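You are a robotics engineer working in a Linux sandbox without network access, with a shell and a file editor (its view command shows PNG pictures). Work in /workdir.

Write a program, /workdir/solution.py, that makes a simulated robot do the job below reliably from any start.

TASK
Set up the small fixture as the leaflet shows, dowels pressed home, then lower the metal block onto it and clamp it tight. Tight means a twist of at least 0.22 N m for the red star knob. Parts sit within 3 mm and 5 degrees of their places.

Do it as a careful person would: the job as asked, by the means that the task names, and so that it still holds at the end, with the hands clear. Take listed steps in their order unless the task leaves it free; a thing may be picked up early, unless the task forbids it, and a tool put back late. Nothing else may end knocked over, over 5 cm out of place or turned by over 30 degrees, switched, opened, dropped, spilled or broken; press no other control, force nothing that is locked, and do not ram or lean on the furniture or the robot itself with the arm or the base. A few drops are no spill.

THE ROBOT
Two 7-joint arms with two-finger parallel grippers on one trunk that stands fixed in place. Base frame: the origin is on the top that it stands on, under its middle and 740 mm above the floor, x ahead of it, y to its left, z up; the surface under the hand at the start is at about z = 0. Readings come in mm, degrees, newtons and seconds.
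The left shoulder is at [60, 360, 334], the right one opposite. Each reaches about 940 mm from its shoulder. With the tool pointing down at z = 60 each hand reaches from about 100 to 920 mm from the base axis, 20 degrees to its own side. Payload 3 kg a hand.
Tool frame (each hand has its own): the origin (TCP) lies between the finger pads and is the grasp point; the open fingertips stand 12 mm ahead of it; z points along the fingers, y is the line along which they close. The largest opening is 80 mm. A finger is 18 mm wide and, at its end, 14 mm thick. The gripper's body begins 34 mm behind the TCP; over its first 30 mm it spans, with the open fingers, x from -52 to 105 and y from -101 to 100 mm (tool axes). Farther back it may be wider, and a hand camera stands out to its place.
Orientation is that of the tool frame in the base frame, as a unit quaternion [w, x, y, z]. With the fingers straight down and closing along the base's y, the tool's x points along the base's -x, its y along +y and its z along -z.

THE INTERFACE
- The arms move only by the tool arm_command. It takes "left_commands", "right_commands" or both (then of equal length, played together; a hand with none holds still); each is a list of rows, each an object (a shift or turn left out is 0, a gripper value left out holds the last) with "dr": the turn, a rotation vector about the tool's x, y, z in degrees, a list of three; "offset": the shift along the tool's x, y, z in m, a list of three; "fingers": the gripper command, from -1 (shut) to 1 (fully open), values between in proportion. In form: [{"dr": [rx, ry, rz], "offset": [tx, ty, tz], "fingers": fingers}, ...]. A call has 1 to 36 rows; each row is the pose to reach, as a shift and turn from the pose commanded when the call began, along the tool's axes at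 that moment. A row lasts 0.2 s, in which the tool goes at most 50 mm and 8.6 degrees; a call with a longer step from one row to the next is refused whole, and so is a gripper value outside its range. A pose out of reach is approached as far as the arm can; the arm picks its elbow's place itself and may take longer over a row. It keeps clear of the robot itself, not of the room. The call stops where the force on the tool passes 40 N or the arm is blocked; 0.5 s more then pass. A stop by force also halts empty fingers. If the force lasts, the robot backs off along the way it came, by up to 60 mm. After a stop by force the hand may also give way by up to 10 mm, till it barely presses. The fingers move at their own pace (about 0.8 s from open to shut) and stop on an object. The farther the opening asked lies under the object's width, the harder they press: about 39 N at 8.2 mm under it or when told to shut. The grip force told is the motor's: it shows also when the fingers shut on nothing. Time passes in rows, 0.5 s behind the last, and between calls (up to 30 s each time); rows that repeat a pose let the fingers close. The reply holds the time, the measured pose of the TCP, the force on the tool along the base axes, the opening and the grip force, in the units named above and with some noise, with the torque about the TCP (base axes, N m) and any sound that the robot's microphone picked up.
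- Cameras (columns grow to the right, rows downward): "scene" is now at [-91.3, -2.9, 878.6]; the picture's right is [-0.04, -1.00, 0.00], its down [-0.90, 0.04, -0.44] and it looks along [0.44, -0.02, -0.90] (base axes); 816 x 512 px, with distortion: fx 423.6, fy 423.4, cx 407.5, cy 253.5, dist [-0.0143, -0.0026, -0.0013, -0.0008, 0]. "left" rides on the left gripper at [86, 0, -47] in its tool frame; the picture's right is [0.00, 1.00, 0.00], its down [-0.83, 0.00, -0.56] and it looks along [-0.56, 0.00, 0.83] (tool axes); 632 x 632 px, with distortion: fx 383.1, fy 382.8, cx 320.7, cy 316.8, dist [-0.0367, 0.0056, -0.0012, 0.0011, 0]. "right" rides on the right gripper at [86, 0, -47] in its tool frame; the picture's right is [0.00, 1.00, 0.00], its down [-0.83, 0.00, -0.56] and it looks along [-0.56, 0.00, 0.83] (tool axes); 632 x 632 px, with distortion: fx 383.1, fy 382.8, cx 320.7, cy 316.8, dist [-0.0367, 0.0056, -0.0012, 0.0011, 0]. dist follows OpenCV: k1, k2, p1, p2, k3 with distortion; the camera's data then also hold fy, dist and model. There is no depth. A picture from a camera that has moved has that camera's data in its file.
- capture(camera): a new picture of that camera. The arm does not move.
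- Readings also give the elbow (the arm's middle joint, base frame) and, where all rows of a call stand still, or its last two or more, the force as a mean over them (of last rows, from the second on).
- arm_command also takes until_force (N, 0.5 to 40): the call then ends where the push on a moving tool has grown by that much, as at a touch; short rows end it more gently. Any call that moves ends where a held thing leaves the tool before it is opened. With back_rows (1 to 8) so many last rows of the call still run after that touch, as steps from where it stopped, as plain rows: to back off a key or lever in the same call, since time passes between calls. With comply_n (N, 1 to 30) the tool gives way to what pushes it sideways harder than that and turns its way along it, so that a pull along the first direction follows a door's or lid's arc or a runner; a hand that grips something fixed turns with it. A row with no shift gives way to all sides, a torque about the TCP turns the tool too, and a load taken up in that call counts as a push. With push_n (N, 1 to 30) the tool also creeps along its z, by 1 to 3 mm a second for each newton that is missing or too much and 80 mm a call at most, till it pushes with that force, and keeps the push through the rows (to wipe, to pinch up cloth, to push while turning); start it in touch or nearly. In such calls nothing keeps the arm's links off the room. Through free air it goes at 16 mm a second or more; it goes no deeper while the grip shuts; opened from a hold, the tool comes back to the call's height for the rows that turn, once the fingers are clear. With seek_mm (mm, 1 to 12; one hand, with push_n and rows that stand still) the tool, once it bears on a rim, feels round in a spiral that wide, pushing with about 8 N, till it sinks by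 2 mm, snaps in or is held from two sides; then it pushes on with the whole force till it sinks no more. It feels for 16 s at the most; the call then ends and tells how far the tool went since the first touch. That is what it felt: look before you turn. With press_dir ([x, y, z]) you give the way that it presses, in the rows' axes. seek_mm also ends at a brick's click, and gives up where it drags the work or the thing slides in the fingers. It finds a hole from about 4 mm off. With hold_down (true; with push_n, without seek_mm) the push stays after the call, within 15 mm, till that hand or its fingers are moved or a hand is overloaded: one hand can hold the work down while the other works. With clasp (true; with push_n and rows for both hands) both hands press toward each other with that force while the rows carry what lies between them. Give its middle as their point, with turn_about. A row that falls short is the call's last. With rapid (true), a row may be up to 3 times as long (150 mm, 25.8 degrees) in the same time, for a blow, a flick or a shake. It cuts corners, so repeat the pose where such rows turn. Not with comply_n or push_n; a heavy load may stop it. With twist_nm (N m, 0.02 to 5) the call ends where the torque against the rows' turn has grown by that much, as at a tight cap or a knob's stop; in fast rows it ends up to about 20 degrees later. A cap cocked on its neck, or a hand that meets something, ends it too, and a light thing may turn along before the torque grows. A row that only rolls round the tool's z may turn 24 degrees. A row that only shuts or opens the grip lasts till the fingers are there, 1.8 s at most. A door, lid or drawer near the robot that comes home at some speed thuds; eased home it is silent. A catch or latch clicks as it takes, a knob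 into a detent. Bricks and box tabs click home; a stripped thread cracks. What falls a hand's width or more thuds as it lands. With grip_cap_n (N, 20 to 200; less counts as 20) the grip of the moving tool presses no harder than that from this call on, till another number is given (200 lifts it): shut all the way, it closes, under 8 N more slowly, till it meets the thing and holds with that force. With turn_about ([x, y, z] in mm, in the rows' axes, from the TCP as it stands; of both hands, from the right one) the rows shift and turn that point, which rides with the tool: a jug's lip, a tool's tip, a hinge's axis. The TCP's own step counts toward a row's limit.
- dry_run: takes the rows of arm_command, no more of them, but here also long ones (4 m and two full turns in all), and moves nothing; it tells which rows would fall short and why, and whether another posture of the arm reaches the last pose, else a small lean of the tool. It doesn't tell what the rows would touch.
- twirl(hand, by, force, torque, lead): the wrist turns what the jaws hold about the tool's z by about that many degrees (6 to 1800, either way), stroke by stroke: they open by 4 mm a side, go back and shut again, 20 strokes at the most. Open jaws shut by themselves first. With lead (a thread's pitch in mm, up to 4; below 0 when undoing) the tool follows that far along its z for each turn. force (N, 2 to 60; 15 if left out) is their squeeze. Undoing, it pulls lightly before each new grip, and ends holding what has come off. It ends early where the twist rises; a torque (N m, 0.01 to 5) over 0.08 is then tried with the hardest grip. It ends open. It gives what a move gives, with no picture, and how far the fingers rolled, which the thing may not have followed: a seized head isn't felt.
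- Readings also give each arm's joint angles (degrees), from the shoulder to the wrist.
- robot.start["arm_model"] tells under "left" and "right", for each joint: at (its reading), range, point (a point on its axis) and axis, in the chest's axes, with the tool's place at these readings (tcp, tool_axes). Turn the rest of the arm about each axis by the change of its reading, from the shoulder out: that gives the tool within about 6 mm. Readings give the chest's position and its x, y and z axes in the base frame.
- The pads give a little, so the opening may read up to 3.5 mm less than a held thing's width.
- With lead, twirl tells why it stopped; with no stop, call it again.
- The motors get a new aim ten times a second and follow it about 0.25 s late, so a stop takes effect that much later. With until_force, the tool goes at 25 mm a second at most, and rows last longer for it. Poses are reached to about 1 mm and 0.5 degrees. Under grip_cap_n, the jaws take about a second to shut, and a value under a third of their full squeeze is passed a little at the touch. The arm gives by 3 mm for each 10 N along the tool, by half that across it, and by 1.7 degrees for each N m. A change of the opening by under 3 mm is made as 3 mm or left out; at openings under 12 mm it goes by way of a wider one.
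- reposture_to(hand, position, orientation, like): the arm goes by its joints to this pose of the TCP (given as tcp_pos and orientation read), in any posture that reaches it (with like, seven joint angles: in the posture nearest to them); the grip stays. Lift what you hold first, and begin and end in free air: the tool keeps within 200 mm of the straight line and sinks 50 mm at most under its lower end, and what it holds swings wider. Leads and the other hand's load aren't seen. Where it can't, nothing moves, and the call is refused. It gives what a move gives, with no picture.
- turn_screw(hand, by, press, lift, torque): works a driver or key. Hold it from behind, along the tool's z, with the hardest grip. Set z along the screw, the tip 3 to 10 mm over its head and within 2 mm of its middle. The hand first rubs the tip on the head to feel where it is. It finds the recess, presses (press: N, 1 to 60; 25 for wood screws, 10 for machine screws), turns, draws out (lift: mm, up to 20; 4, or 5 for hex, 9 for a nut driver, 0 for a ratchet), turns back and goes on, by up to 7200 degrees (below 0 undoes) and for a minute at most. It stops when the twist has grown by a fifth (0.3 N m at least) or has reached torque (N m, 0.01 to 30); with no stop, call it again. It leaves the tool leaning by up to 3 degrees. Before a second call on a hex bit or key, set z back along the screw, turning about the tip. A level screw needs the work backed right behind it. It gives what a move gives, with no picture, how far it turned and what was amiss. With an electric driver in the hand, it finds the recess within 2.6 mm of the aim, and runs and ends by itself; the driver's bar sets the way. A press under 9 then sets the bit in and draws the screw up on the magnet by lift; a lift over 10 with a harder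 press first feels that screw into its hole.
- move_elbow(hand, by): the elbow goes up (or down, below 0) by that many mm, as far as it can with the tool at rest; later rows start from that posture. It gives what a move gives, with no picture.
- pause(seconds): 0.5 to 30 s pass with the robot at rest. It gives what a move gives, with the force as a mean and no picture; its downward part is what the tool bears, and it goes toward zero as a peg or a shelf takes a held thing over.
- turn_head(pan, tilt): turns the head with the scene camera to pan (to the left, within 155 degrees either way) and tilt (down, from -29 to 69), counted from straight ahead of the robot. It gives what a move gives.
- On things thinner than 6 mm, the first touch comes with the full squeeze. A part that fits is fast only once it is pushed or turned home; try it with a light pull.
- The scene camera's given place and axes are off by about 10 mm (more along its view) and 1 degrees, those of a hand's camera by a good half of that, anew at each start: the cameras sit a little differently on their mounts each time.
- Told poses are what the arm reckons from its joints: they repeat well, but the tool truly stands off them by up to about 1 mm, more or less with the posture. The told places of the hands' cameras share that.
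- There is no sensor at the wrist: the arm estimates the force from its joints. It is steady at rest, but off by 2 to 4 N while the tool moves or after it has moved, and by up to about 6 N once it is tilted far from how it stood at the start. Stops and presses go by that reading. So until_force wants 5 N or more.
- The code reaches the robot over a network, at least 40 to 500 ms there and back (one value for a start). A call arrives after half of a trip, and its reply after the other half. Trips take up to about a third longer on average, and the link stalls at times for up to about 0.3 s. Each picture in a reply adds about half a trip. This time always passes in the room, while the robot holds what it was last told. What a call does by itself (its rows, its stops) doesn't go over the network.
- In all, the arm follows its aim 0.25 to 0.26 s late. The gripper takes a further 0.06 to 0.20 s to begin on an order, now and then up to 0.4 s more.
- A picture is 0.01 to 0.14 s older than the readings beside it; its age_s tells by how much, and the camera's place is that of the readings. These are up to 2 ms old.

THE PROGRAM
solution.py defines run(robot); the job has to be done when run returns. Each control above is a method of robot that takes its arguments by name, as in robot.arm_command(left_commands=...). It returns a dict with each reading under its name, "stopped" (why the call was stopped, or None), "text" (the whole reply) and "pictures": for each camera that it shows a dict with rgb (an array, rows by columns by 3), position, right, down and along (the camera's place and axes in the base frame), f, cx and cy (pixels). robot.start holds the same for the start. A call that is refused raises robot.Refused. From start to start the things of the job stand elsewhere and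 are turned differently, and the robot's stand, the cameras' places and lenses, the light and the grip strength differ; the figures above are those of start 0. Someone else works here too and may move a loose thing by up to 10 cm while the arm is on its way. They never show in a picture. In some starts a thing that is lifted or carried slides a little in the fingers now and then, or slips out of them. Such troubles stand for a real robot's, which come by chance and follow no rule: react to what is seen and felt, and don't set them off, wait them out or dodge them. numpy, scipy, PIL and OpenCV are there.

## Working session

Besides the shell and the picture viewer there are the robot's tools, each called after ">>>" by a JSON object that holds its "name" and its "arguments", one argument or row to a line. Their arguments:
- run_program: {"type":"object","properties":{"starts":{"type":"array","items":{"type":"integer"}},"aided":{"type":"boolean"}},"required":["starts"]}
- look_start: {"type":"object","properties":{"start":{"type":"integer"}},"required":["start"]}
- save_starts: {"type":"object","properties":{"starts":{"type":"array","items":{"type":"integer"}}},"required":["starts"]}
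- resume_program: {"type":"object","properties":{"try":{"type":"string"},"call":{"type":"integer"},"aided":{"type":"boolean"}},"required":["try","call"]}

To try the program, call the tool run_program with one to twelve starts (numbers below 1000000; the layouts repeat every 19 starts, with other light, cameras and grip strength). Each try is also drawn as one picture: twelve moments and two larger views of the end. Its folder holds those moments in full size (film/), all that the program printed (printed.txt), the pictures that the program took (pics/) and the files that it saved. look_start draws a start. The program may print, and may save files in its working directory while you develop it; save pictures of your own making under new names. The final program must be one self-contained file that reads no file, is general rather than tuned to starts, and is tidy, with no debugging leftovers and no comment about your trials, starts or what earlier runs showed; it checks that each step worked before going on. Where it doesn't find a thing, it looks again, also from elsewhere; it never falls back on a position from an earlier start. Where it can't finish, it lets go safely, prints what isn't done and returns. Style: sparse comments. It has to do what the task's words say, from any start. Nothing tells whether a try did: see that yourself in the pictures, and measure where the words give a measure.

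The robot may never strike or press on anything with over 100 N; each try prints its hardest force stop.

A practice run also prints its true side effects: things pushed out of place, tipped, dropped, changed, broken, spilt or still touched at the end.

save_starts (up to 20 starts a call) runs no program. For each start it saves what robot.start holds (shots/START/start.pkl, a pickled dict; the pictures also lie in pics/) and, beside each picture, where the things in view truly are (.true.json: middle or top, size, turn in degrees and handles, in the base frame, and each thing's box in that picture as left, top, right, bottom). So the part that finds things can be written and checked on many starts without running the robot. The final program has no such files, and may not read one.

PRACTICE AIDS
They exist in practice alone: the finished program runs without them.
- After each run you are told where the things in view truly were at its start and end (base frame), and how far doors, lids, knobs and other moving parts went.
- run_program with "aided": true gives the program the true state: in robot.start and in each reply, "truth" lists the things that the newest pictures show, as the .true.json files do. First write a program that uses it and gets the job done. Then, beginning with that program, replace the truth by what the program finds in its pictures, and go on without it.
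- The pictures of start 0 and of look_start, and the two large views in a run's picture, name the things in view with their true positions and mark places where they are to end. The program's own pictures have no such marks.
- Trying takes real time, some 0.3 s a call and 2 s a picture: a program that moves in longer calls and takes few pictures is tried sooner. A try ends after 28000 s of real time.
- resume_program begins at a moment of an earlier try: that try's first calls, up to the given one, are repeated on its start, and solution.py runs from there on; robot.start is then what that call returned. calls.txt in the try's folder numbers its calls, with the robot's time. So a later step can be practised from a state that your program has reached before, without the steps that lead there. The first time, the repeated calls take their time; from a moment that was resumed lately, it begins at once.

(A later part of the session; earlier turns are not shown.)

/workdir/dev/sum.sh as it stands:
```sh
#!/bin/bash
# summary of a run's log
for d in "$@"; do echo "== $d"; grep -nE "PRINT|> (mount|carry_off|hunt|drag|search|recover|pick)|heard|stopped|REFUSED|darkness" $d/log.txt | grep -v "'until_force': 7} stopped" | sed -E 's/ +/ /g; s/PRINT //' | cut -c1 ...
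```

```bash
cd /workdir; W=170 dev/sum.sh runs/045_start86 | tail -75; W=170 dev/sum.sh runs/045_start89
```

```text
174: > pick left thick <[295. 189.6 8. ] y56.3>
202: #169 t344 arm_co l [276.4 -39.5 86.9] f [-0.9 -0.6 -2. ] o 14.6 q [ 35 40 33 108 -24 88 -173] {'until_force': 8} stopped in row 9 (left hand): TOUCH
214: measure [-0.1 0.7 0.3]
229: #188 t377 arm_co l [275.3 -34.2 94.1] f [-2.9 -0.9 19.2] o 0.0 q [ 29 13 30 147 -18 22 -46] heard: snap
233: > mount block
248: > pick right block <[ 83.4 -196.9 29.1] y-40.1>
275: #224 t462 arm_co r [274.9 29.7 114. ] f [-3.1 -0.7 -7.1] o 55.9 q [ 21 36 49 117 -36 85 3] {'until_force': 13} stopped in row 14 (right hand): TOUCH
287: measure [ 0. 1.1 -1. ]
288: > mount strap
301: > pick left strap <[ 344.5 -240.8 6.1] y-7.4>
328: #258 t540 arm_co l [330.5 -0.8 147.3] f [-0.9 -0.5 -3.6] o 23.5 q [ 16 4 37 147 -4 30 -124] {'until_force': 10} stopped in row 23 (left hand): TOUCH
352: measure [0.1 0.1 0. ]
353: > mount knob
365: > pick left knob <[ 444.9 -191.8 11.5] y48.0>
381: #292 t617 arm_co l [ 412.7 -135.4 131.3] f [-2.3 -0.4 -1.1] o 0.0 q [ 44 26 11 114 -8 40 94] heard: thud | stopped in row 8 (left hand): the held thing left the tool
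382: Trouble: the left arm was stopped on its way: stopped in row 8 (left hand): the held thing left the tool; the commanded pose is now the measured one
383: > recover knob
387: > mount knob
400: > hunt knob [ 383.7 -111.2 10. ] list
411: best False <[ 400.6 -110.1 11.9] y2.0> [ -1.9 -1.6 -100. ] q 0.60
412: best True <[ 403.9 -110.3 11.3] y-176.5> [-26.1 3. 96.5] q 0.62
415: > carry_off knob takewhile
417: > carry_off knob ()
419: > carry_off knob _tee
421: > drag knob
423: Trouble: the knob cannot be set right
424: > recover knob
428: > mount knob
437: > hunt knob [ 400.6 -110.1 11.9] list
446: best False <[ 400.8 -110.2 12.1] y-66.6> [ -3.6 1.1 -99.9] q 0.56
447: best True <[ 401. -110.2 12.9] y3.7> [ -8.1 -3.5 -99.6] q 0.58
450: > carry_off knob takewhile
452: > carry_off knob ()
454: > carry_off knob _tee
456: > drag knob
458: Trouble: the knob cannot be set right
459: > recover knob
463: > mount knob
473: > hunt knob [ 400.8 -110.2 12.1] list
482: best False <[ 401.8 -109.9 12.2] y22.5> [ 9.2 -1.3 99.6] q 0.57
483: best True <[ 404.6 -109.7 10.9] y-114.5> [-17.2 26. 95. ] q 0.60
501: > carry_off knob generator
503: > drag knob
505: Trouble: the knob cannot be taken the right way
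506: > recover knob
509: > mount knob
515: > hunt knob [ 399.6 -109. 11.5] list
525: best False <[ 400.7 -109.9 11.8] y2.4> [ -0.7 -1.8 -100. ] q 0.59
526: best True <[ 403.4 -110.7 11. ] y109.1> [-11.7 -18.4 97.6] q 0.59
529: > carry_off knob takewhile
531: > carry_off knob ()
533: > carry_off knob _tee
535: > drag knob
537: Trouble: the knob cannot be set right
538: > recover knob
542: > mount knob
552: > hunt knob [ 400.7 -109.9 11.8] list
561: best False <[ 400.8 -110.1 12.1] y-66.9> [ -3.2 0.6 -99.9] q 0.56
562: best True <[ 401. -110.1 13. ] y3.4> [ -8.7 -2.6 -99.6] q 0.57
565: > carry_off knob takewhile
567: > carry_off knob ()
569: > carry_off knob _tee
571: > drag knob
573: Trouble: the knob cannot be set right
574: > recover knob
578: > mount knob
588: > hunt knob [ 400.8 -110.1 12.1] list
597: best False <[ 400.9 -110.2 12. ] y-67.0> [ -3. 1. -99.9] q 0.55
598: best True <[ 404.8 -109.6 11.1] y-115.0> [-17.2 26.9 94.8] q 0.58
601: > carry_off knob takewhile
603: > carry_off knob ()
605: > carry_off knob _tee
607: > drag knob
609: Trouble: the knob cannot be set right
614: Not done: tightening the knob
== runs/045_start89
37: > mount plate
50: > pick right plate <[159.6 114.4 9.3] y153.8>
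78: #83 t169 arm_co r [225.5 -62.1 72.4] f [ 0.4 -1. -5.2] o 56.1 q [ 21 6 36 162 -20 19 -12] {'until_force': 10} stopped in row 6 (right hand): TOUCH
79: #84 t170 arm_co r [225.5 -61.7 98.2] f [ 0.6 1.2 -0.1] o 35.0 q [ 22 -2 40 164 -3 22 -24] stopped in row 7 (right hand): the held thing left the tool; the commanded p
82: Trouble: the plate does not sit in the fingers
83: > recover plate
87: > mount plate
98: > hunt plate [233.6 -95.4 14. ] list
106: best False <[224.5 -98.2 59.2] y-0.7> [ 0.7 0.4 100. ] q 0.92
109: > mount thin
121: > pick right thin <[358.1 198.5 6. ] y-20.0>
148: #140 t294 arm_co r [225.3 -57.2 84.8] f [ 0.2 -0.3 -7.9] o 10.5 q [ 81 34 -9 121 -13 91 -11] {'until_force': 8} stopped in row 9 (right hand): TOUCH
160: measure [-0.2 -0. -3.6]
182: #167 t349 arm_co l [224.8 -66.5 93.8] f [-1.1 0.2 17.1] o 0.0 q [ 30 16 35 145 -23 24 -155] heard: snap
187: > mount thick
202: > carry_off thick generator
203: > pick left thick <[375.6 -52.5 8. ] y17.2>
209: Trouble: the thick is no longer where it was
210: > recover thick
214: > mount thick
222: > hunt thick [413.3 28.5 8. ] list
235: best False <[408.7 25.5 8. ] y-44.7> [-100. -0. 0.] q 0.58
236: best True <[408.6 25.4 8.1] y-43.4> [-100. 2.6 0.8] q 0.60
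251: > carry_off thick generator
253: > drag thick
258: #238 t586 arm_co r [402. 23.9 31. ] f [ 1.9 0.8 -1.6] o 0.0 q [ 21 34 32 130 -93 46 -37] {'until_force': 6} stopped in row 16 (right hand): TOUCH
275: > carry_off thick generator
277: > drag thick
282: #260 t686 arm_co r [400.8 38.6 30.6] f [ 1.4 2.7 -0.6] o 0.0 q [ 22 36 33 127 -88 50 -36] {'until_force': 6} stopped in row 16 (right hand): TOUCH
299: > carry_off thick generator
301: > drag thick
306: #282 t787 arm_co l [396.3 33.9 30.3] f [ 1.8 -1. -0.7] o 0.0 q [ 2 33 43 140 -107 47 -36] {'until_force': 6} stopped in row 16 (left hand): TOUCH
322: > carry_off thick generator
324: > drag thick
329: #303 t884 arm_co r [413.7 40.2 30.9] f [-0.4 1.8 -1. ] o 0.0 q [ 14 37 37 129 -102 45 -43] {'until_force': 6} stopped in row 16 (right hand): TOUCH
333: Trouble: the thick cannot be taken the right way
334: > recover thick
338: > mount thick
346: > hunt thick [421.4 47.1 8. ] list
361: best False <[417.5 42.1 8. ] y-64.2> [-100. 0. 0.] q 0.53
362: best True <[420.1 42.5 10.2] y-74.3> [-96.7 -7.8 24.3] q 0.53
377: > carry_off thick generator
379: > drag thick
384: #351 t1038 arm_co l [414.7 42.3 30.1] f [ 0.9 0. -0.4] o 0.0 q [ -4 34 44 140 -119 42 -43] {'until_force': 6} stopped in row 15 (left hand): TOUCH
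400: > carry_off thick generator
401: > pick right thick <[398.7 42.5 8. ] y112.9>
417: #385 t1117 arm_co r [439.9 239.7 16.8] f [-0.1 2.1 -1.1] o 28.9 q [ 45 68 29 62 -49 76 -35] {'until_force': 8} stopped in row 16 (right hand): TOUCH
432: > pick left thick <[441.3 237.8 8. ] y53.9>
472: measure [-0.1 0.7 -0.4]
488: #437 t1216 arm_co l [ 224.6 -133.7 94.6] f [-0.1 2.5 17.2] o 0.0 q [ 32 25 38 132 -30 31 -28] heard: snap
493: > mount block
505: > pick right block <[ 451.2 -388. 28.9] y-179.6>
532: #470 t1280 arm_co r [227.2 -82.4 125.9] f [-0.4 1.5 -5. ] o 56.1 q [ 17 12 49 143 -24 71 -5] {'until_force': 13} stopped in row 6 (right hand): TOUCH
544: #476 t1290 arm_co r [226.1 -81.1 124.3] f [-0.6 2.5 -7.3] o 56.1 q [ 16 11 49 144 -23 69 -6] {'until_force': 13} stopped in row 9 (right hand): TOUCH
545: #477 t1302 arm_co r [222. -75.4 119.2] f [ -2.5 0.8 -10.1] o 56.1 q [ 21 17 47 140 -28 76 -1] {'push_n': 8, 'seek_mm': 4, 'press_dir': [-0.6327450045052208, -0.00837
546: #478 t1304 arm_co r [222.7 -75.1 119. ] f [ 0.7 1.2 -8.7] o 56.1 q [ 20 16 48 141 -27 73 -2] {'until_force': 13} stopped in row 4 (right hand): TOUCH
548: #480 t1323 arm_co r [221.8 -74.3 119.5] f [ 0.1 1.1 -9.1] o 56.1 q [ 20 14 47 142 -25 71 -2] {'until_force': 13} stopped in row 4 (right hand): TOUCH
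560: #486 t1335 arm_co r [227. -80.1 125.4] f [-0.8 1.4 -7. ] o 56.1 q [ 17 4 48 149 -18 60 -11] {'until_force': 13} stopped in row 8 (right hand): TOUCH
561: #487 t1346 arm_co r [226.5 -75.9 119.5] f [ -0.3 1.3 -10. ] o 56.1 q [ 18 8 47 147 -20 62 -10] {'push_n': 8, 'seek_mm': 4, 'press_dir': [-0.5389833221614158, -0.0009
562: #488 t1348 arm_co r [226. -75. 118.7] f [ 0. 1. -4.8] o 56.1 q [ 18 8 47 147 -21 61 -9] {'until_force': 13} stopped in row 4 (right hand): TOUCH
564: #490 t1366 arm_co r [225.9 -74.5 118.5] f [-1. 1.3 -8.6] o 56.1 q [ 19 8 46 147 -21 61 -7] {'until_force': 13} stopped in row 2 (right hand): TOUCH
566: Trouble: the block does not go home
567: > recover block
581: #500 t1388 arm_co r [ 450.6 -406.5 45.8] f [-0.9 1.1 -4. ] o 56.1 q [-23 17 11 148 47 30 33] {'until_force': 8} stopped in row 16 (right hand): TOUCH
585: > mount block
592: > hunt block [ 451.1 -387.6 29.2] list
601: best False <[ 450.3 -387.6 29. ] y-0.1> [ -0. 0. 100.] q 0.82
613: > pick right block <[ 450.2 -387.3 28.9] y0.0>
651: measure [0.3 0.5 0.3]
652: > mount strap
665: > pick left strap <[ 288.2 -300.5 6. ] y98.6>
692: #579 t1549 arm_co l [279.9 -99.7 140.1] f [-0.9 1.2 -1. ] o 23.8 q [ -4 32 67 133 -45 44 -85] {'until_force': 10} stopped in row 27 (left hand): TOUCH
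704: measure [-0.1 -0.6 0.2]
705: > mount knob
725: > carry_off knob generator
739: > pick left knob <[ 181.8 -388.1 11.5] y7.2>
751: #626 t1647 arm_co l [ 182.6 -390.4 43.4] f [ 0.6 0. -0.6] o 0.0 q [49 88 55 44 -9 74 75] stopped in row 6 (left hand): the held thing left the tool; the commanded po
752: Trouble: the knob was not lifted
753: > recover knob
757: > mount knob
775: > hunt knob [ 188.3 -401. 11.5] list
780: > hunt knob [290.1 -64.1 10.1] list
792: best False <[313.3 -67.6 6.9] y39.4> [ 1.9 6.7 99.8] q 0.27
793: best True None False q 0.00
795: > hunt knob [ 289.2 -134.1 10. ] list
806: best False <[ 293.1 -114.5 15. ] y-20.0> [ 11.5 -9. -98.9] q 0.27
807: best True None False q 0.00
809: > hunt knob [354.6 -99.9 10. ] list
817: best False None False q 0.00
818: best True None False q 0.00
820: > hunt knob [224.7 -98.3 10.1] list
828: best False <[234.8 -85.7 20.5] y150.3> [-66.6 74.6 0.2] q 0.28
829: best True <[ 234.3 -114.8 27.4] y178.6> [-65. 31. -69.4] q 0.33
831: > search knob
838: Trouble: the knob is nowhere to be seen
839: > recover knob
842: > mount knob
851: > hunt knob [ 188.6 -400.9 11.5] list
856: > hunt knob [179.6 400. 10. ] list
862: > hunt knob [305.9 494.8 10. ] list
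870: best False None False q 0.00
871: best True None False q 0.00
873: > hunt knob [ 143.1 -382.4 10. ] list
875: > hunt knob [290.1 -64.1 10.1] list
888: best False <[315.6 -69.6 7.4] y35.8> [ 8.7 -20.1 97.6] q 0.29
889: best True None False q 0.00
891: > hunt knob [ 289.2 -134.1 10. ] list
902: best False <[ 293.9 -109.7 12.7] y-24.5> [ -6.9 -2.1 -99.7] q 0.28
903: best True None False q 0.00
905: > hunt knob [354.6 -99.9 10. ] list
913: best False None False q 0.00
914: best True None False q 0.00
916: > hunt knob [224.7 -98.3 10.1] list
924: best False <[ 232.1 -117.9 23. ] y-11.7> [-99.7 -1.4 7.6] q 0.30
925: best True <[ 230.9 -111.4 20.5] y-11.7> [-33.9 5.4 93.9] q 0.30
927: > search knob
934: Trouble: the knob is nowhere to be seen
935: > recover knob
938: > mount knob
947: > hunt knob [ 188.6 -401.1 11.5] list
952: > hunt knob [ 300.1 -452.5 10. ] list
963: best False None False q 0.00
964: best True None False q 0.00
966: > hunt knob [ 142.7 -383.3 10. ] list
968: > hunt knob [ 278. -406.1 10. ] list
976: best False None False q 0.00
977: best True None False q 0.00
979: > hunt knob [290.1 -64.1 10.1] list
992: best False <[316.7 -68.9 10.4] y28.3> [ 38.7 -11.6 91.5] q 0.29
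993: best True None False q 0.00
995: > hunt knob [ 289.2 -134.1 10. ] list
1006: best False <[ 292.2 -112. 14.8] y-27.7> [-11.4 -17.4 -97.8] q 0.27
1007: best True None False q 0.00
1009: > hunt knob [354.6 -99.9 10. ] list
1017: best False None False q 0.00
1018: best True None False q 0.00
1020: > hunt knob [224.7 -98.3 10.1] list
1028: best False <[232.1 -80. 22.8] y0.3> [-100. -0.7 0.7] q 0.28
1029: best True <[236.7 -78.7 30.4] y-164.9> [-70.6 0. -70.9] q 0.30
1031: > search knob
1038: Trouble: the knob is nowhere to be seen
1039: > recover knob
1042: > mount knob
1051: > hunt knob [ 188.8 -400.8 11.5] list
1056: > hunt knob [ 299.4 -443.9 10. ] list
1065: best False None False q 0.00
1066: best True None False q 0.00
1068: > hunt knob [ 226.4 -370.5 10. ] list
1077: best False <[ 189.2 -399.8 11. ] y-27.6> [ 8.3 7. 99.4] q 0.71
1078: best True None False q 0.00
1092: > carry_off knob generator
1102: > pick right knob <[ 188.6 -400. 11.5] y-34.2>
1117: #1012 t2458 arm_co r [ 520.4 -439.7 17.7] f [-0.9 -1.5 2.1] o 37.7 q [-38 33 15 132 70 46 23] {'until_force': 8} stopped in row 16 (right hand): TOUCH
1131: > pick right knob <[ 520.3 -439.8 11.5] y-3.2>
1158: #1042 t2516 arm_co r [ 287.9 -100. 161.6] f [-1. 2.1 -0.6] o 38.4 q [ 24 -17 29 165 16 31 -141] {'until_force': 10} stopped in row 12 (right hand): TOUCH
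1170: measure [-0.1 0.1 -0.9]
1183: measure [0.3 1.1 4.3]
1202: #1073 t2725 twirl l [ 286.5 -100.1 157.7] f [-1.2 -1. -0.6] o 55.4 q [ 22 13 41 134 -15 36 -26] {'by': 720, 'force': 20, 'torque': 0.22, 'lead': 1.25} fingers rolle
1226: turn_on 0.51
1259: turn_on 0.74
1268: measure [0.3 1.3 2.3]
1271: Done: the block is clamped.
```

View /workdir/runs/045_start86/film.png

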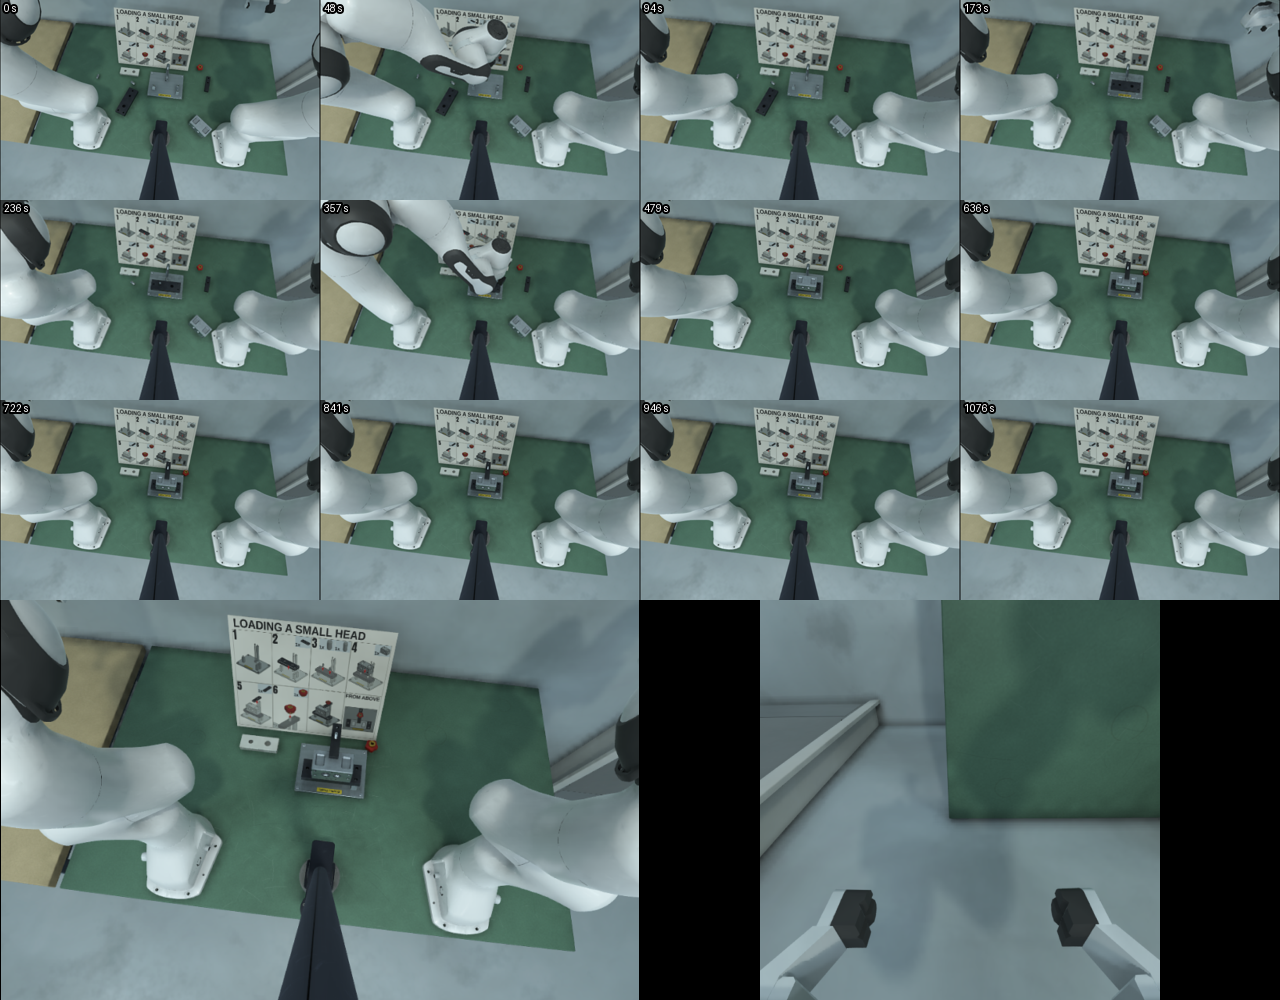

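```bash
cd /workdir && ls src dev runs | head -150 && wc -l src/*.py && diff -rq src dev/src_045
```

```text
dev:
a.png
b.png
b1.txt
b2.txt
b_new.txt
b_old.txt
ba.py
ba2.py
ba3.py
ba_005_start0.pkl
ba_005_start2.pkl
base0.py
bench.py
c.png
debug.py
ed.py
exp1.py
exp10.py
exp2.py
exp2a.py
exp4.py
exp5.py
exp6.py
exp7.py
exp8.py
exp9.py
exp_common.py
geo.py
kin.py
lg.sh
lib.py
listtruth.py
m0.png
m12.png
m16.png
m4.png
m8.png
mk.sh
mont.py
ov.py
resume.txt
src_018
src_022
src_024
src_026
src_031b
src_035
src_038
src_039
src_040
src_045
sum.sh
sw.pkl
t1.py
t10.py
t11.py
t12.py
t13.py
t14.py
t15.py
t16.py
t17.py
t18.py
t19.py
t2.py
t20.py
t21.py
t22.py
t23.py
t24.py
t25.py
t26.py
t27.py
t28.py
t29.py
t3.py
t30.py
t31.py
t32.py
t33.py
t34.py
t35.py
t36.py
t37.py
t38.py
t39.py
t4.py
t40.py
t41.py
t42.py
t43.py
t44.py
t45.py
t46.py
t47.py
t48.py
t49.py
t5.py
t50.py
t6.py
t60.py
t61.py
t7.py
t8.py
t9.py
vis.py

runs:
002_start1
003_start0
004_start0
005_start0
005_start2
006_start0
007_start8
008_start8
009_start8
010_start1
011_start8
012_start8
013_start8
014_start8
015_start0
015_start1
015_start2
015_start3
016_start1
017_start0
018_start1
018_start2
018_start3
018_start4
018_start5
018_start6
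019_start3
020_start10
020_start11
020_start3
020_start6
020_start7
020_start9
021_start12
021_start13
021_start14
021_start15
021_start16
021_start17
021_start18
021_start3
  301 src/1_geometry.py
  140 src/2_camera.py
  282 src/3_search.py
  210 src/4_arm.py
  248 src/5_plan.py
  771 src/6_job.py
 1952 total
```

```bash
cd /workdir && cat src/1_*.py src/2_*.py
```

```text
"""Sets up the small fixture as its leaflet shows and clamps the metal block on it.

Lengths are in mm and angles in degrees. A pose is a 4 x 4 matrix in the base frame.
The fixture's frame lies on the table under the pallet's middle, with x toward the stud.
"""
import contextlib
import itertools

import cv2
import numpy as np
from numpy.linalg import inv, norm
from scipy.spatial.transform import Rotation


class Trouble(Exception):
    """A step did not work."""


# ---------------------------------------------------------------- poses

X, Y, Z = np.eye(3)


def pose(at=(0, 0, 0), yaw=0, pitch=0, roll=0):
    T = np.eye(4)
    T[:3, :3] = Rotation.from_euler("ZYX", [yaw, pitch, roll], degrees=True).as_matrix()
    T[:3, 3] = at
    return T


def tool(at, yaw, pitch=0):
    """The tool pointing down; a positive pitch raises the side with the camera."""
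    return pose(at, yaw, 180 + pitch)


def twist(v):
    T = np.eye(4)
    T[:3, :3] = cv2.Rodrigues(np.radians(np.asarray(v[3:6], float)))[0]
    T[:3, 3] = v[:3]
    return T


def untwist(T):
    return np.r_[T[:3, 3], Rotation.from_matrix(T[:3, :3]).as_rotvec(degrees=True)]


def shifted(T, by):
    T = T.copy()
    T[:3, 3] += by
    return T


def raised(T, height):
    return shifted(T, (0, 0, height))


def apply(T, points):
    return np.asarray(points, float) @ T[:3, :3].T + T[:3, 3]


def heading(T):
    """The turn about the vertical, told by the y axis."""
    return np.degrees(np.arctan2(-T[0, 1], T[1, 1]))


def wrap(angle, period=360):
    return (angle + period / 2) % period - period / 2


def ramp(value, low, high):
    return np.clip((value - low) / (high - low), 0, 1)


def angle_between(a, b):
    return np.degrees(np.arccos(np.clip(a @ b / norm(a) / norm(b), -1, 1)))


# ---------------------------------------------------------------- shapes

FACE_FRAMES = {"+z": pose(), "-z": pose(pitch=180), "+x": pose(pitch=90), "-x": pose(pitch=-90),
               "+y": pose(roll=-90), "-y": pose(roll=90)}


def line(a, b, n, trim=0.06):
    """Samples of an edge: rows of point and direction."""
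    a, b = np.array(a, float), np.array(b, float)
    t = np.linspace(trim, 1 - trim, n)[:, None]
    return np.c_[a + (b - a) * t, np.tile((b - a) / norm(b - a), (n, 1))]


def polygon(corners, step, trim=0.06):
    corners = np.array(corners, float)
    return np.vstack([line(a, b, max(2, int(norm(b - a) / step)), trim)
                      for a, b in zip(corners, np.roll(corners, -1, 0))])


def rectangle(x0, x1, y0, y1, z, step, trim=0.06):
    return polygon([(x0, y0, z), (x1, y0, z), (x1, y1, z), (x0, y1, z)], step, trim)


def circle(x, y, z, r, n=16):
    a = np.arange(n) * 2 * np.pi / n
    c, s = np.cos(a), np.sin(a)
    return np.c_[x + r * c, y + r * s, np.full(n, z), -s, c, np.zeros(n)]


def on_face(face, *marks):
    """Marks drawn in a frame whose z looks out of a face: rows of point, direction and normal."""
    F, marks = FACE_FRAMES[face], np.vstack(marks)
    return np.c_[apply(F, marks[:, :3]), marks[:, 3:] @ F[:3, :3].T, np.tile(F[:3, 2], (len(marks), 1))]


def holes(face, height, found):
    return on_face(face, *(circle(x, y, height, r, max(16, int(2.5 * r))) for x, y, r in found))


def corners(half):
    return np.array(list(itertools.product((-1, 1), repeat=3))) * half


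def chamfered(half, by):
    return np.vstack([corners(np.array(half) - by * (1 - np.eye(3)[k])) for k in range(3)])


def turned(*rings):
    return np.vstack([circle(0, 0, z, r, 32)[:, :3] for z, r in rings])


def lobed(*rings):
    a = np.radians(np.arange(0, 360, 6))
    rays = np.c_[np.cos(a), np.sin(a)]
    return np.vstack([np.c_[rays * (r + 1.3 * np.cos(5 * a))[:, None], np.full(60, z)] for z, r in rings])


def box(x0, x1, y0, y1, z0, z1):
    return pose(((x0 + x1) / 2, (y0 + y1) / 2, (z0 + z1) / 2)), np.abs([x1 - x0, y1 - y0, z1 - z0]) / 2


def post(x, y, r, z0, z1):
    return box(x - r, x + r, y - r, y + r, z0, z1)


def placed(T, boxes):
    return [(T @ B, half) for B, half in boxes]


def skin(boxes, step):
    """Points that cover the faces of boxes."""
    found = []
    for B, half in boxes:
        grid = np.stack(np.meshgrid(*[np.linspace(-h, h, int(2 * h / step) + 2) for h in half]), -1).reshape(-1, 3)
        found.append(apply(B, grid[(np.abs(grid) > half - 1e-6).any(1)]))
    return np.vstack(found)


def distance(points, boxes):
    """How far the nearest of the points is from the boxes; below zero inside."""
    least = np.inf
    if len(points):
        for B, half in boxes:
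            out = np.abs((points - B[:3, 3]) @ B[:3, :3]) - half
            least = min(least, (norm(np.maximum(out, 0), axis=1) + np.minimum(out.max(1), 0)).min())
    return least


def hidden(eye, points, boxes, grow):
    """Which points lie behind one of the boxes, seen from the eye."""
    behind = np.zeros(len(points), bool)
    for B, half in boxes:
        start = (eye - B[:3, 3]) @ B[:3, :3]
        if (np.abs(start) < half + grow).all():
            continue
        way = (points - eye) @ B[:3, :3] + 1e-9
        a, b = (-half - grow - start) / way, (half + grow - start) / way
        enter, leave = np.minimum(a, b).max(1), np.maximum(a, b).min(1)
        behind |= (enter < leave) & (enter < 1) & (leave > 0)
    return behind


class Shape:
    """Boxes for collisions, a convex hull for the outline, and marks on the faces."""

    def __init__(self, boxes, hull=None, marks=(), step=5):
        self.boxes, self.hull = boxes, hull
        self.marks = np.vstack([np.zeros((0, 9)), *marks])
        self.half = boxes[0][1]
        self.points = skin(boxes, step)


def solid(half):
    return [(np.eye(4), np.array(half, float))]


def dowel(r):
    return Shape(solid((r, r, 14)), turned((-14, r - 2), (-10, r), (10, r), (14, r - 2)),
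                 [on_face(face, circle(0, 0, 14, r - 2, 24)) for face in ("+z", "-z")])


PINS = ((0, 66), (-16, -66), (16, -66))
POST_TOP, PIN_TOP, PALLET_TOP, BLOCK_TOP, STRAP_TOP, STUD_TOP = 50, 60.5, 68, 126, 138, 158.5
STUD_X, HEEL_X, DOWEL_Y = 62, 92, 33
PLATE_HOLES = [(x, y, 4.3) for x, y in PINS] + [(0, DOWEL_Y, 6.1), (0, -DOWEL_Y, 8.1)]
STRAP_HOLES = [(7, 0, 4.7), (37, 0, 4.3)]
LEAFLET_BOARD = pose((76, 0, 135), pitch=-60)

BLOCK_TOP_MARKS = on_face("+z", rectangle(-26.3, 26.3, -50.3, 50.3, 29, 4),
                          rectangle(-17.1, 17.1, 21.1, 45.2, 29, 4, 0.25),
                          rectangle(-17.1, 17.1, -45.2, -21.1, 29, 4, 0.25))
FRONT_HOLES = [(z, y, 4) for y in (-43, 43) for z in (20.5, -3.5)]
KNOB_TOP_MARKS = holes("+z", 11.5, [(0, 0, 9.2), (0, 0, 4.25)])

SHAPES = {
    "fixture": Shape([box(-45, 108, -98, 98, 0, 10), post(STUD_X, 0, 7, 10, 18), post(STUD_X, 0, 4, 18, STUD_TOP),
                      post(HEEL_X, 0, 8, 10, BLOCK_TOP), post(HEEL_X, 0, 4, BLOCK_TOP, 137)]
                     + [post(x, y, 8, 10, POST_TOP) for x, y in PINS]
                     + [post(x, y, 4, POST_TOP, PIN_TOP) for x, y in PINS],
                     marks=[on_face("+z", rectangle(-44.9, 108.1, -97.5, 97.9, 9.4, 5),
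                                    rectangle(-40.1, -28.1, -34.8, 35.2, 9.4, 3, 0.2))]),
    "leaflet": Shape([(LEAFLET_BOARD, np.array([152, 212, 3.0])), box(10, 195, -210, 210, 0, 4)],
                     apply(LEAFLET_BOARD, corners((150, 208, 1))), step=8),
    "holder": Shape(solid((22, 55, 8)), chamfered((22, 55, 8), 1)),
    "plate": Shape(solid((28, 79, 9)), chamfered((28, 79, 9), 0.6),
                   [holes("+z", 9, PLATE_HOLES), holes("-z", 9, PLATE_HOLES[:3])]),
    "thin": dowel(6),
    "thick": dowel(8),
    "block": Shape(solid((28, 52, 29)), chamfered((28, 52, 29), 1.7), [BLOCK_TOP_MARKS]),
    "strap": Shape(solid((49, 12, 6)), chamfered((49, 12, 6), 0.6),
                   [holes("+z", 6, STRAP_HOLES), holes("-z", 6, np.multiply(STRAP_HOLES, (-1, 1, 1)))]),
    "knob": Shape(solid((19, 19, 11.5)), None, [KNOB_TOP_MARKS]),
    "whole block": Shape(solid((28, 52, 29)), chamfered((28, 52, 29), 1.7), [
        BLOCK_TOP_MARKS, holes("-z", 29, [(0, -DOWEL_Y, 8.5), (0, DOWEL_Y, 6.5)]),
        holes("-x", 28, FRONT_HOLES + [(5, -14, 10), (5, 15, 12)]),
        holes("+x", 28, [(-4.5, -14.5, 12), (-4.5, 14.5, 12)]),
        holes("+y", 52, [(0, -8, 11)]), holes("-y", 52, [(0, 8, 11)])]),
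    "whole knob": Shape(solid((19, 19, 11.5)), lobed((-4, 16), (-2, 18), (9.5, 18), (11.5, 16)),
                        [KNOB_TOP_MARKS, holes("-z", 11.5, [(0, 0, 8.5), (0, 0, 4.25)])]),
}
DOWELS = ("thin", "thick")
ROUND = (*DOWELS, "knob")
SEATS = {
    "plate": pose((0, 0, POST_TOP + 9)),
    "thin": pose((0, DOWEL_Y, PALLET_TOP)),
    "thick": pose((0, -DOWEL_Y, PALLET_TOP)),
    "block": pose((0, 0, PALLET_TOP + 29)),
    "strap": pose((STUD_X - 7, 0, BLOCK_TOP + 6)),
    "knob": pose((STUD_X, 0, STRAP_TOP + 11.5)),
}

# The quarter turns that a part needs to lie right, with its x, y, +z or -z up.
QUARTER_TURNS = {"plate": (2, 1, 0, 2), "block": (2, 1, 0, 2), "strap": (1, 2, 0, 0), "knob": (1, 1, 0, 2),
                 "thin": (0, 0, 1, 1), "thick": (0, 0, 1, 1)}

PALM = [box(-19, 19, -102, 102, -70, -34), box(-23, 23, -102, 102, -110, -70), box(-53, -19, -17, 17, -82, -44),
        box(72, 110, -15, 15, -82, -47), box(20, 75, -8, 8, -100, -66), box(-45, 45, -100, 100, -155, -106),
        box(-50, 50, -50, 50, -265, -155)]


def finger_boxes(opening):
    y = opening / 2
    return [b for s in (1, -1) for b in (box(-9, 9, s * y, s * (y + 14), -8, 12),
                                         box(-10.5, 10.5, s * (y + 7), s * (y + 25), -34, -8))]


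def alone(name):
    return {name: np.eye(4)}


def whole(name):
    """The name of the shape that shows a part from all sides."""
    return "whole " + name if "whole " + name in SHAPES else name


def boxes_of(things):
    return [b for name, T in things.items() for b in placed(T, SHAPES[name].boxes)]


def lying(name, x, y, yaw):
    """The pose of a loose thing on the table."""
    if name in DOWELS:
        return pose((x, y, SHAPES[name].half[0]), yaw, 90)
    return pose((x, y, 0 if name in ("fixture", "leaflet") else SHAPES[name].half[2]), yaw)


def turns_left(name, up):
    """How many quarter turns a part needs to lie right when this direction in it points up."""
    side = np.abs(up).argmax()
    return QUARTER_TURNS[name][side + (side == 2 and up[2] < 0)]


def lies_level(name, T):
    """Whether a part has its right attitude, on the table or on something else."""
    tilt = angle_between(T[:3, 2] * np.sign(T[2, 2] + 1e-9), Z)
    return turns_left(name, T[2, :3]) == 0 and abs(tilt - 90 * (name in DOWELS)) < 8


def on_table(name, T):
    return raised(T, lying(name, 0, 0, 0)[2, 3] - T[2, 3])


def lies_right(name, T):
    return lies_level(name, T) and abs(on_table(name, T)[2, 3] - T[2, 3]) < 3
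# ---------------------------------------------------------------- pictures

class View:
    """A picture with its camera, whose told pose is corrected by `mount`."""

    def __init__(self, picture, mount=np.eye(4), cover=()):
        u, _, vt = np.linalg.svd(np.array([picture["right"], picture["down"], picture["along"]]).T)
        self.told = pose(picture["position"])
        self.told[:3, :3] = u @ vt
        self.pose = self.told @ mount
        self.focal = np.array([picture["f"], picture.get("fy", picture["f"])])
        self.centre = np.array([picture["cx"], picture["cy"]])
        self.lens = np.array(picture.get("dist", np.zeros(5)), float)
        self.image = cv2.GaussianBlur(picture["rgb"].astype(np.float32), (0, 0), 0.7)
        self.cover = list(cover)

    @property
    def eye(self):
        return self.pose[:3, 3]

    def project(self, points, camera=None):
        camera = self.pose if camera is None else camera
        c = (np.asarray(points, float) - camera[:3, 3]) @ camera[:3, :3]
        depth = np.maximum(c[..., 2], 1)
        x, y = np.clip(c[..., 0] / depth, -1.6, 1.6), np.clip(c[..., 1] / depth, -1.6, 1.6)
        k1, k2, p1, p2, k3 = self.lens
        r = x * x + y * y
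        g = 1 + r * (k1 + r * (k2 + r * k3))
        bent = np.stack([x * g + 2 * p1 * x * y + p2 * (r + 2 * x * x),
                         y * g + p1 * (r + 2 * y * y) + 2 * p2 * x * y], -1)
        return bent * self.focal + self.centre

    def contains(self, uv, border=5):
        height, width = self.image.shape[:2]
        return (uv >= border).all(-1) & (uv[..., 0] < width - border) & (uv[..., 1] < height - border)

    def sample(self, uv, image=None):
        uv = uv.astype(np.float32)
        return cv2.remap(self.image if image is None else image, uv[..., 0], uv[..., 1], cv2.INTER_LINEAR,
                         borderMode=cv2.BORDER_REPLICATE)

    def find_edges(self, points, directions, reach):
        """The best edge within `reach` pixels across each sample: its place, normal and strength."""
        uv = self.project(points)
        along = self.project(points + 0.1 * directions) - uv
        along /= norm(along, axis=1)[:, None] + 1e-12
        normal = np.c_[-along[:, 1], along[:, 0]]
        steps = np.arange(-reach - 1.5, reach + 1.6, 0.5)
        centres = uv[:, None] + normal[:, None] * steps[:, None]
        profile = np.mean([self.sample(centres + k * along[:, None]) for k in range(-2, 3)], 0)
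        slope = norm(profile[:, 2:] - profile[:, :-2], axis=2)
        steps, inner = steps[1:-1], slope[:, 1:-1]
        score = inner * ((inner >= slope[:, :-2]) & (inner > slope[:, 2:])) * np.exp(-0.5 * (steps[1:-1] / reach) ** 2)
        rows, best = np.arange(len(uv)), score.argmax(1) + 1
        before, peak, after = (slope[rows, best + k] for k in (-1, 0, 1))
        bend = np.minimum(before - 2 * peak + after, -1e-6)
        offset = steps[best] + np.clip(0.25 * (before - after) / bend, -0.3, 0.3)
        return uv + normal * offset[:, None], normal, peak * (score.max(1) > 0)


def own_edges(view, shape, T):
    """Samples of the marks and the outline that a shape shows to the view."""
    eye = apply(inv(T), view.eye)
    sight = eye - shape.marks[:, :3]
    parts = [shape.marks[(sight * shape.marks[:, 6:]).sum(1) > 0.2 * norm(sight, axis=1), :6]]
    if shape.hull is None:
        parts[0] = parts[0][~hidden(eye, parts[0][:, :3] + (0, 0, 3), shape.boxes[1:], 1.5)]
    elif ((apply(T, shape.hull) - view.eye) @ view.pose[:3, 2]).min() > 10:
        uv = view.project(apply(T, shape.hull))
        ring = cv2.convexHull(uv.astype(np.float32), returnPoints=False)[:, 0]
        for a, b in zip(ring, np.roll(ring, -1)) if len(ring) > 2 else ():
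            n = min(40, int(norm(uv[a] - uv[b]) / 4) + 1)
            parts.append(line(shape.hull[a], shape.hull[b], n, 0.5 / n))
    return np.vstack(parts)


def visible_edges(view, members, T, boxes):
    """Edge samples that the view can see of a group: its members' names with their poses in it."""
    found = []
    for name, place in members.items():
        edges = own_edges(view, SHAPES[name], T @ place)
        edges = np.c_[apply(place, edges[:, :3]), edges[:, 3:] @ place[:3, :3].T]
        points = apply(T, edges[:, :3])
        others = boxes_of({other: T @ P for other, P in members.items() if other != name})
        covered = hidden(view.eye, points, [*view.cover, *boxes, *others], 1.5)
        found.append(edges[view.contains(view.project(points)) & ~covered])
    return np.vstack(found)


def solve(misfit, x, spread, scale, rounds=3):
    """Robust least squares for pixel misfits, with x held near zero by its spread."""
    hold = np.diag((0.5 * max(1, scale) / np.asarray(spread, float)) ** 2)
    for _ in range(rounds):
        r = misfit(x)
        J = np.stack([(misfit(x + 0.01 * e) - r) / 0.01 for e in np.eye(len(x))], 1)
        weighted = J.T * (0.2 / (1 + (r / scale) ** 2))
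        x = x - np.linalg.solve(weighted @ J + hold, weighted @ r + hold @ x)
    return x


def match(view, members, T, boxes, reach):
    """Pairs a group's samples with edges. Gives the samples' count and a misfit function of pose and camera."""
    edges = visible_edges(view, members, T, boxes)
    if len(edges) < 8:
        return 0, lambda T, camera=None: np.zeros(0)
    found, normal, strength = view.find_edges(apply(T, edges[:, :3]), edges[:, 3:] @ T[:3, :3].T, reach)
    good = strength > 2.5
    points, found, normal = edges[good, :3], found[good], normal[good]
    return len(edges), lambda T, camera=None: ((view.project(apply(T, points), camera) - found) * normal).sum(1)


def fit(views, members, T, spread, boxes=(), reaches=(8, 5, 3, 2, 1.5), about=None):
    """Moves a pose, by `spread` in the frame `about`, onto the pictures' edges. Gives it and the share that fits."""
    about = pose(T[:3, 3]) if about is None else about
    rest, x = inv(about) @ T, np.zeros(6)

    def misfit(x):
        return np.concatenate([pair(about @ twist(x) @ rest) for pair in pairs])

    for reach in reaches:
        counts, pairs = zip(*(match(view, members, about @ twist(x) @ rest, boxes, reach) for view in views))
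        if not sum(counts):
            return T, 0.0
        x = solve(misfit, x, spread, max(0.5, reach / 3))
    return about @ twist(x) @ rest, float((np.abs(misfit(x)) < 1).sum() / sum(counts))


def calibrate(views, fixture, boxes):
    """The fixture's pose and the camera's true mount from views that were each fitted to the fixture alone."""
    spread = [30, 30, 0.3, 0.15, 0.15, 10, 10, 10, 20, 1.5, 1.5, 1.5]
    pairs = [match(view, alone("fixture"), own, boxes, 2)[1] for view, own in views]
    x = np.zeros(12)
    for scale in (10, 3, 1, 0.5):
        def misfit(x):
            return np.concatenate([pair(fixture @ twist(x), view.told @ twist(x[6:]))
                                   for pair, (view, _) in zip(pairs, views)])
        x = solve(misfit, x, spread, scale)
    return fixture @ twist(x), twist(x[6:]), float(np.median(np.abs(misfit(x))))
```

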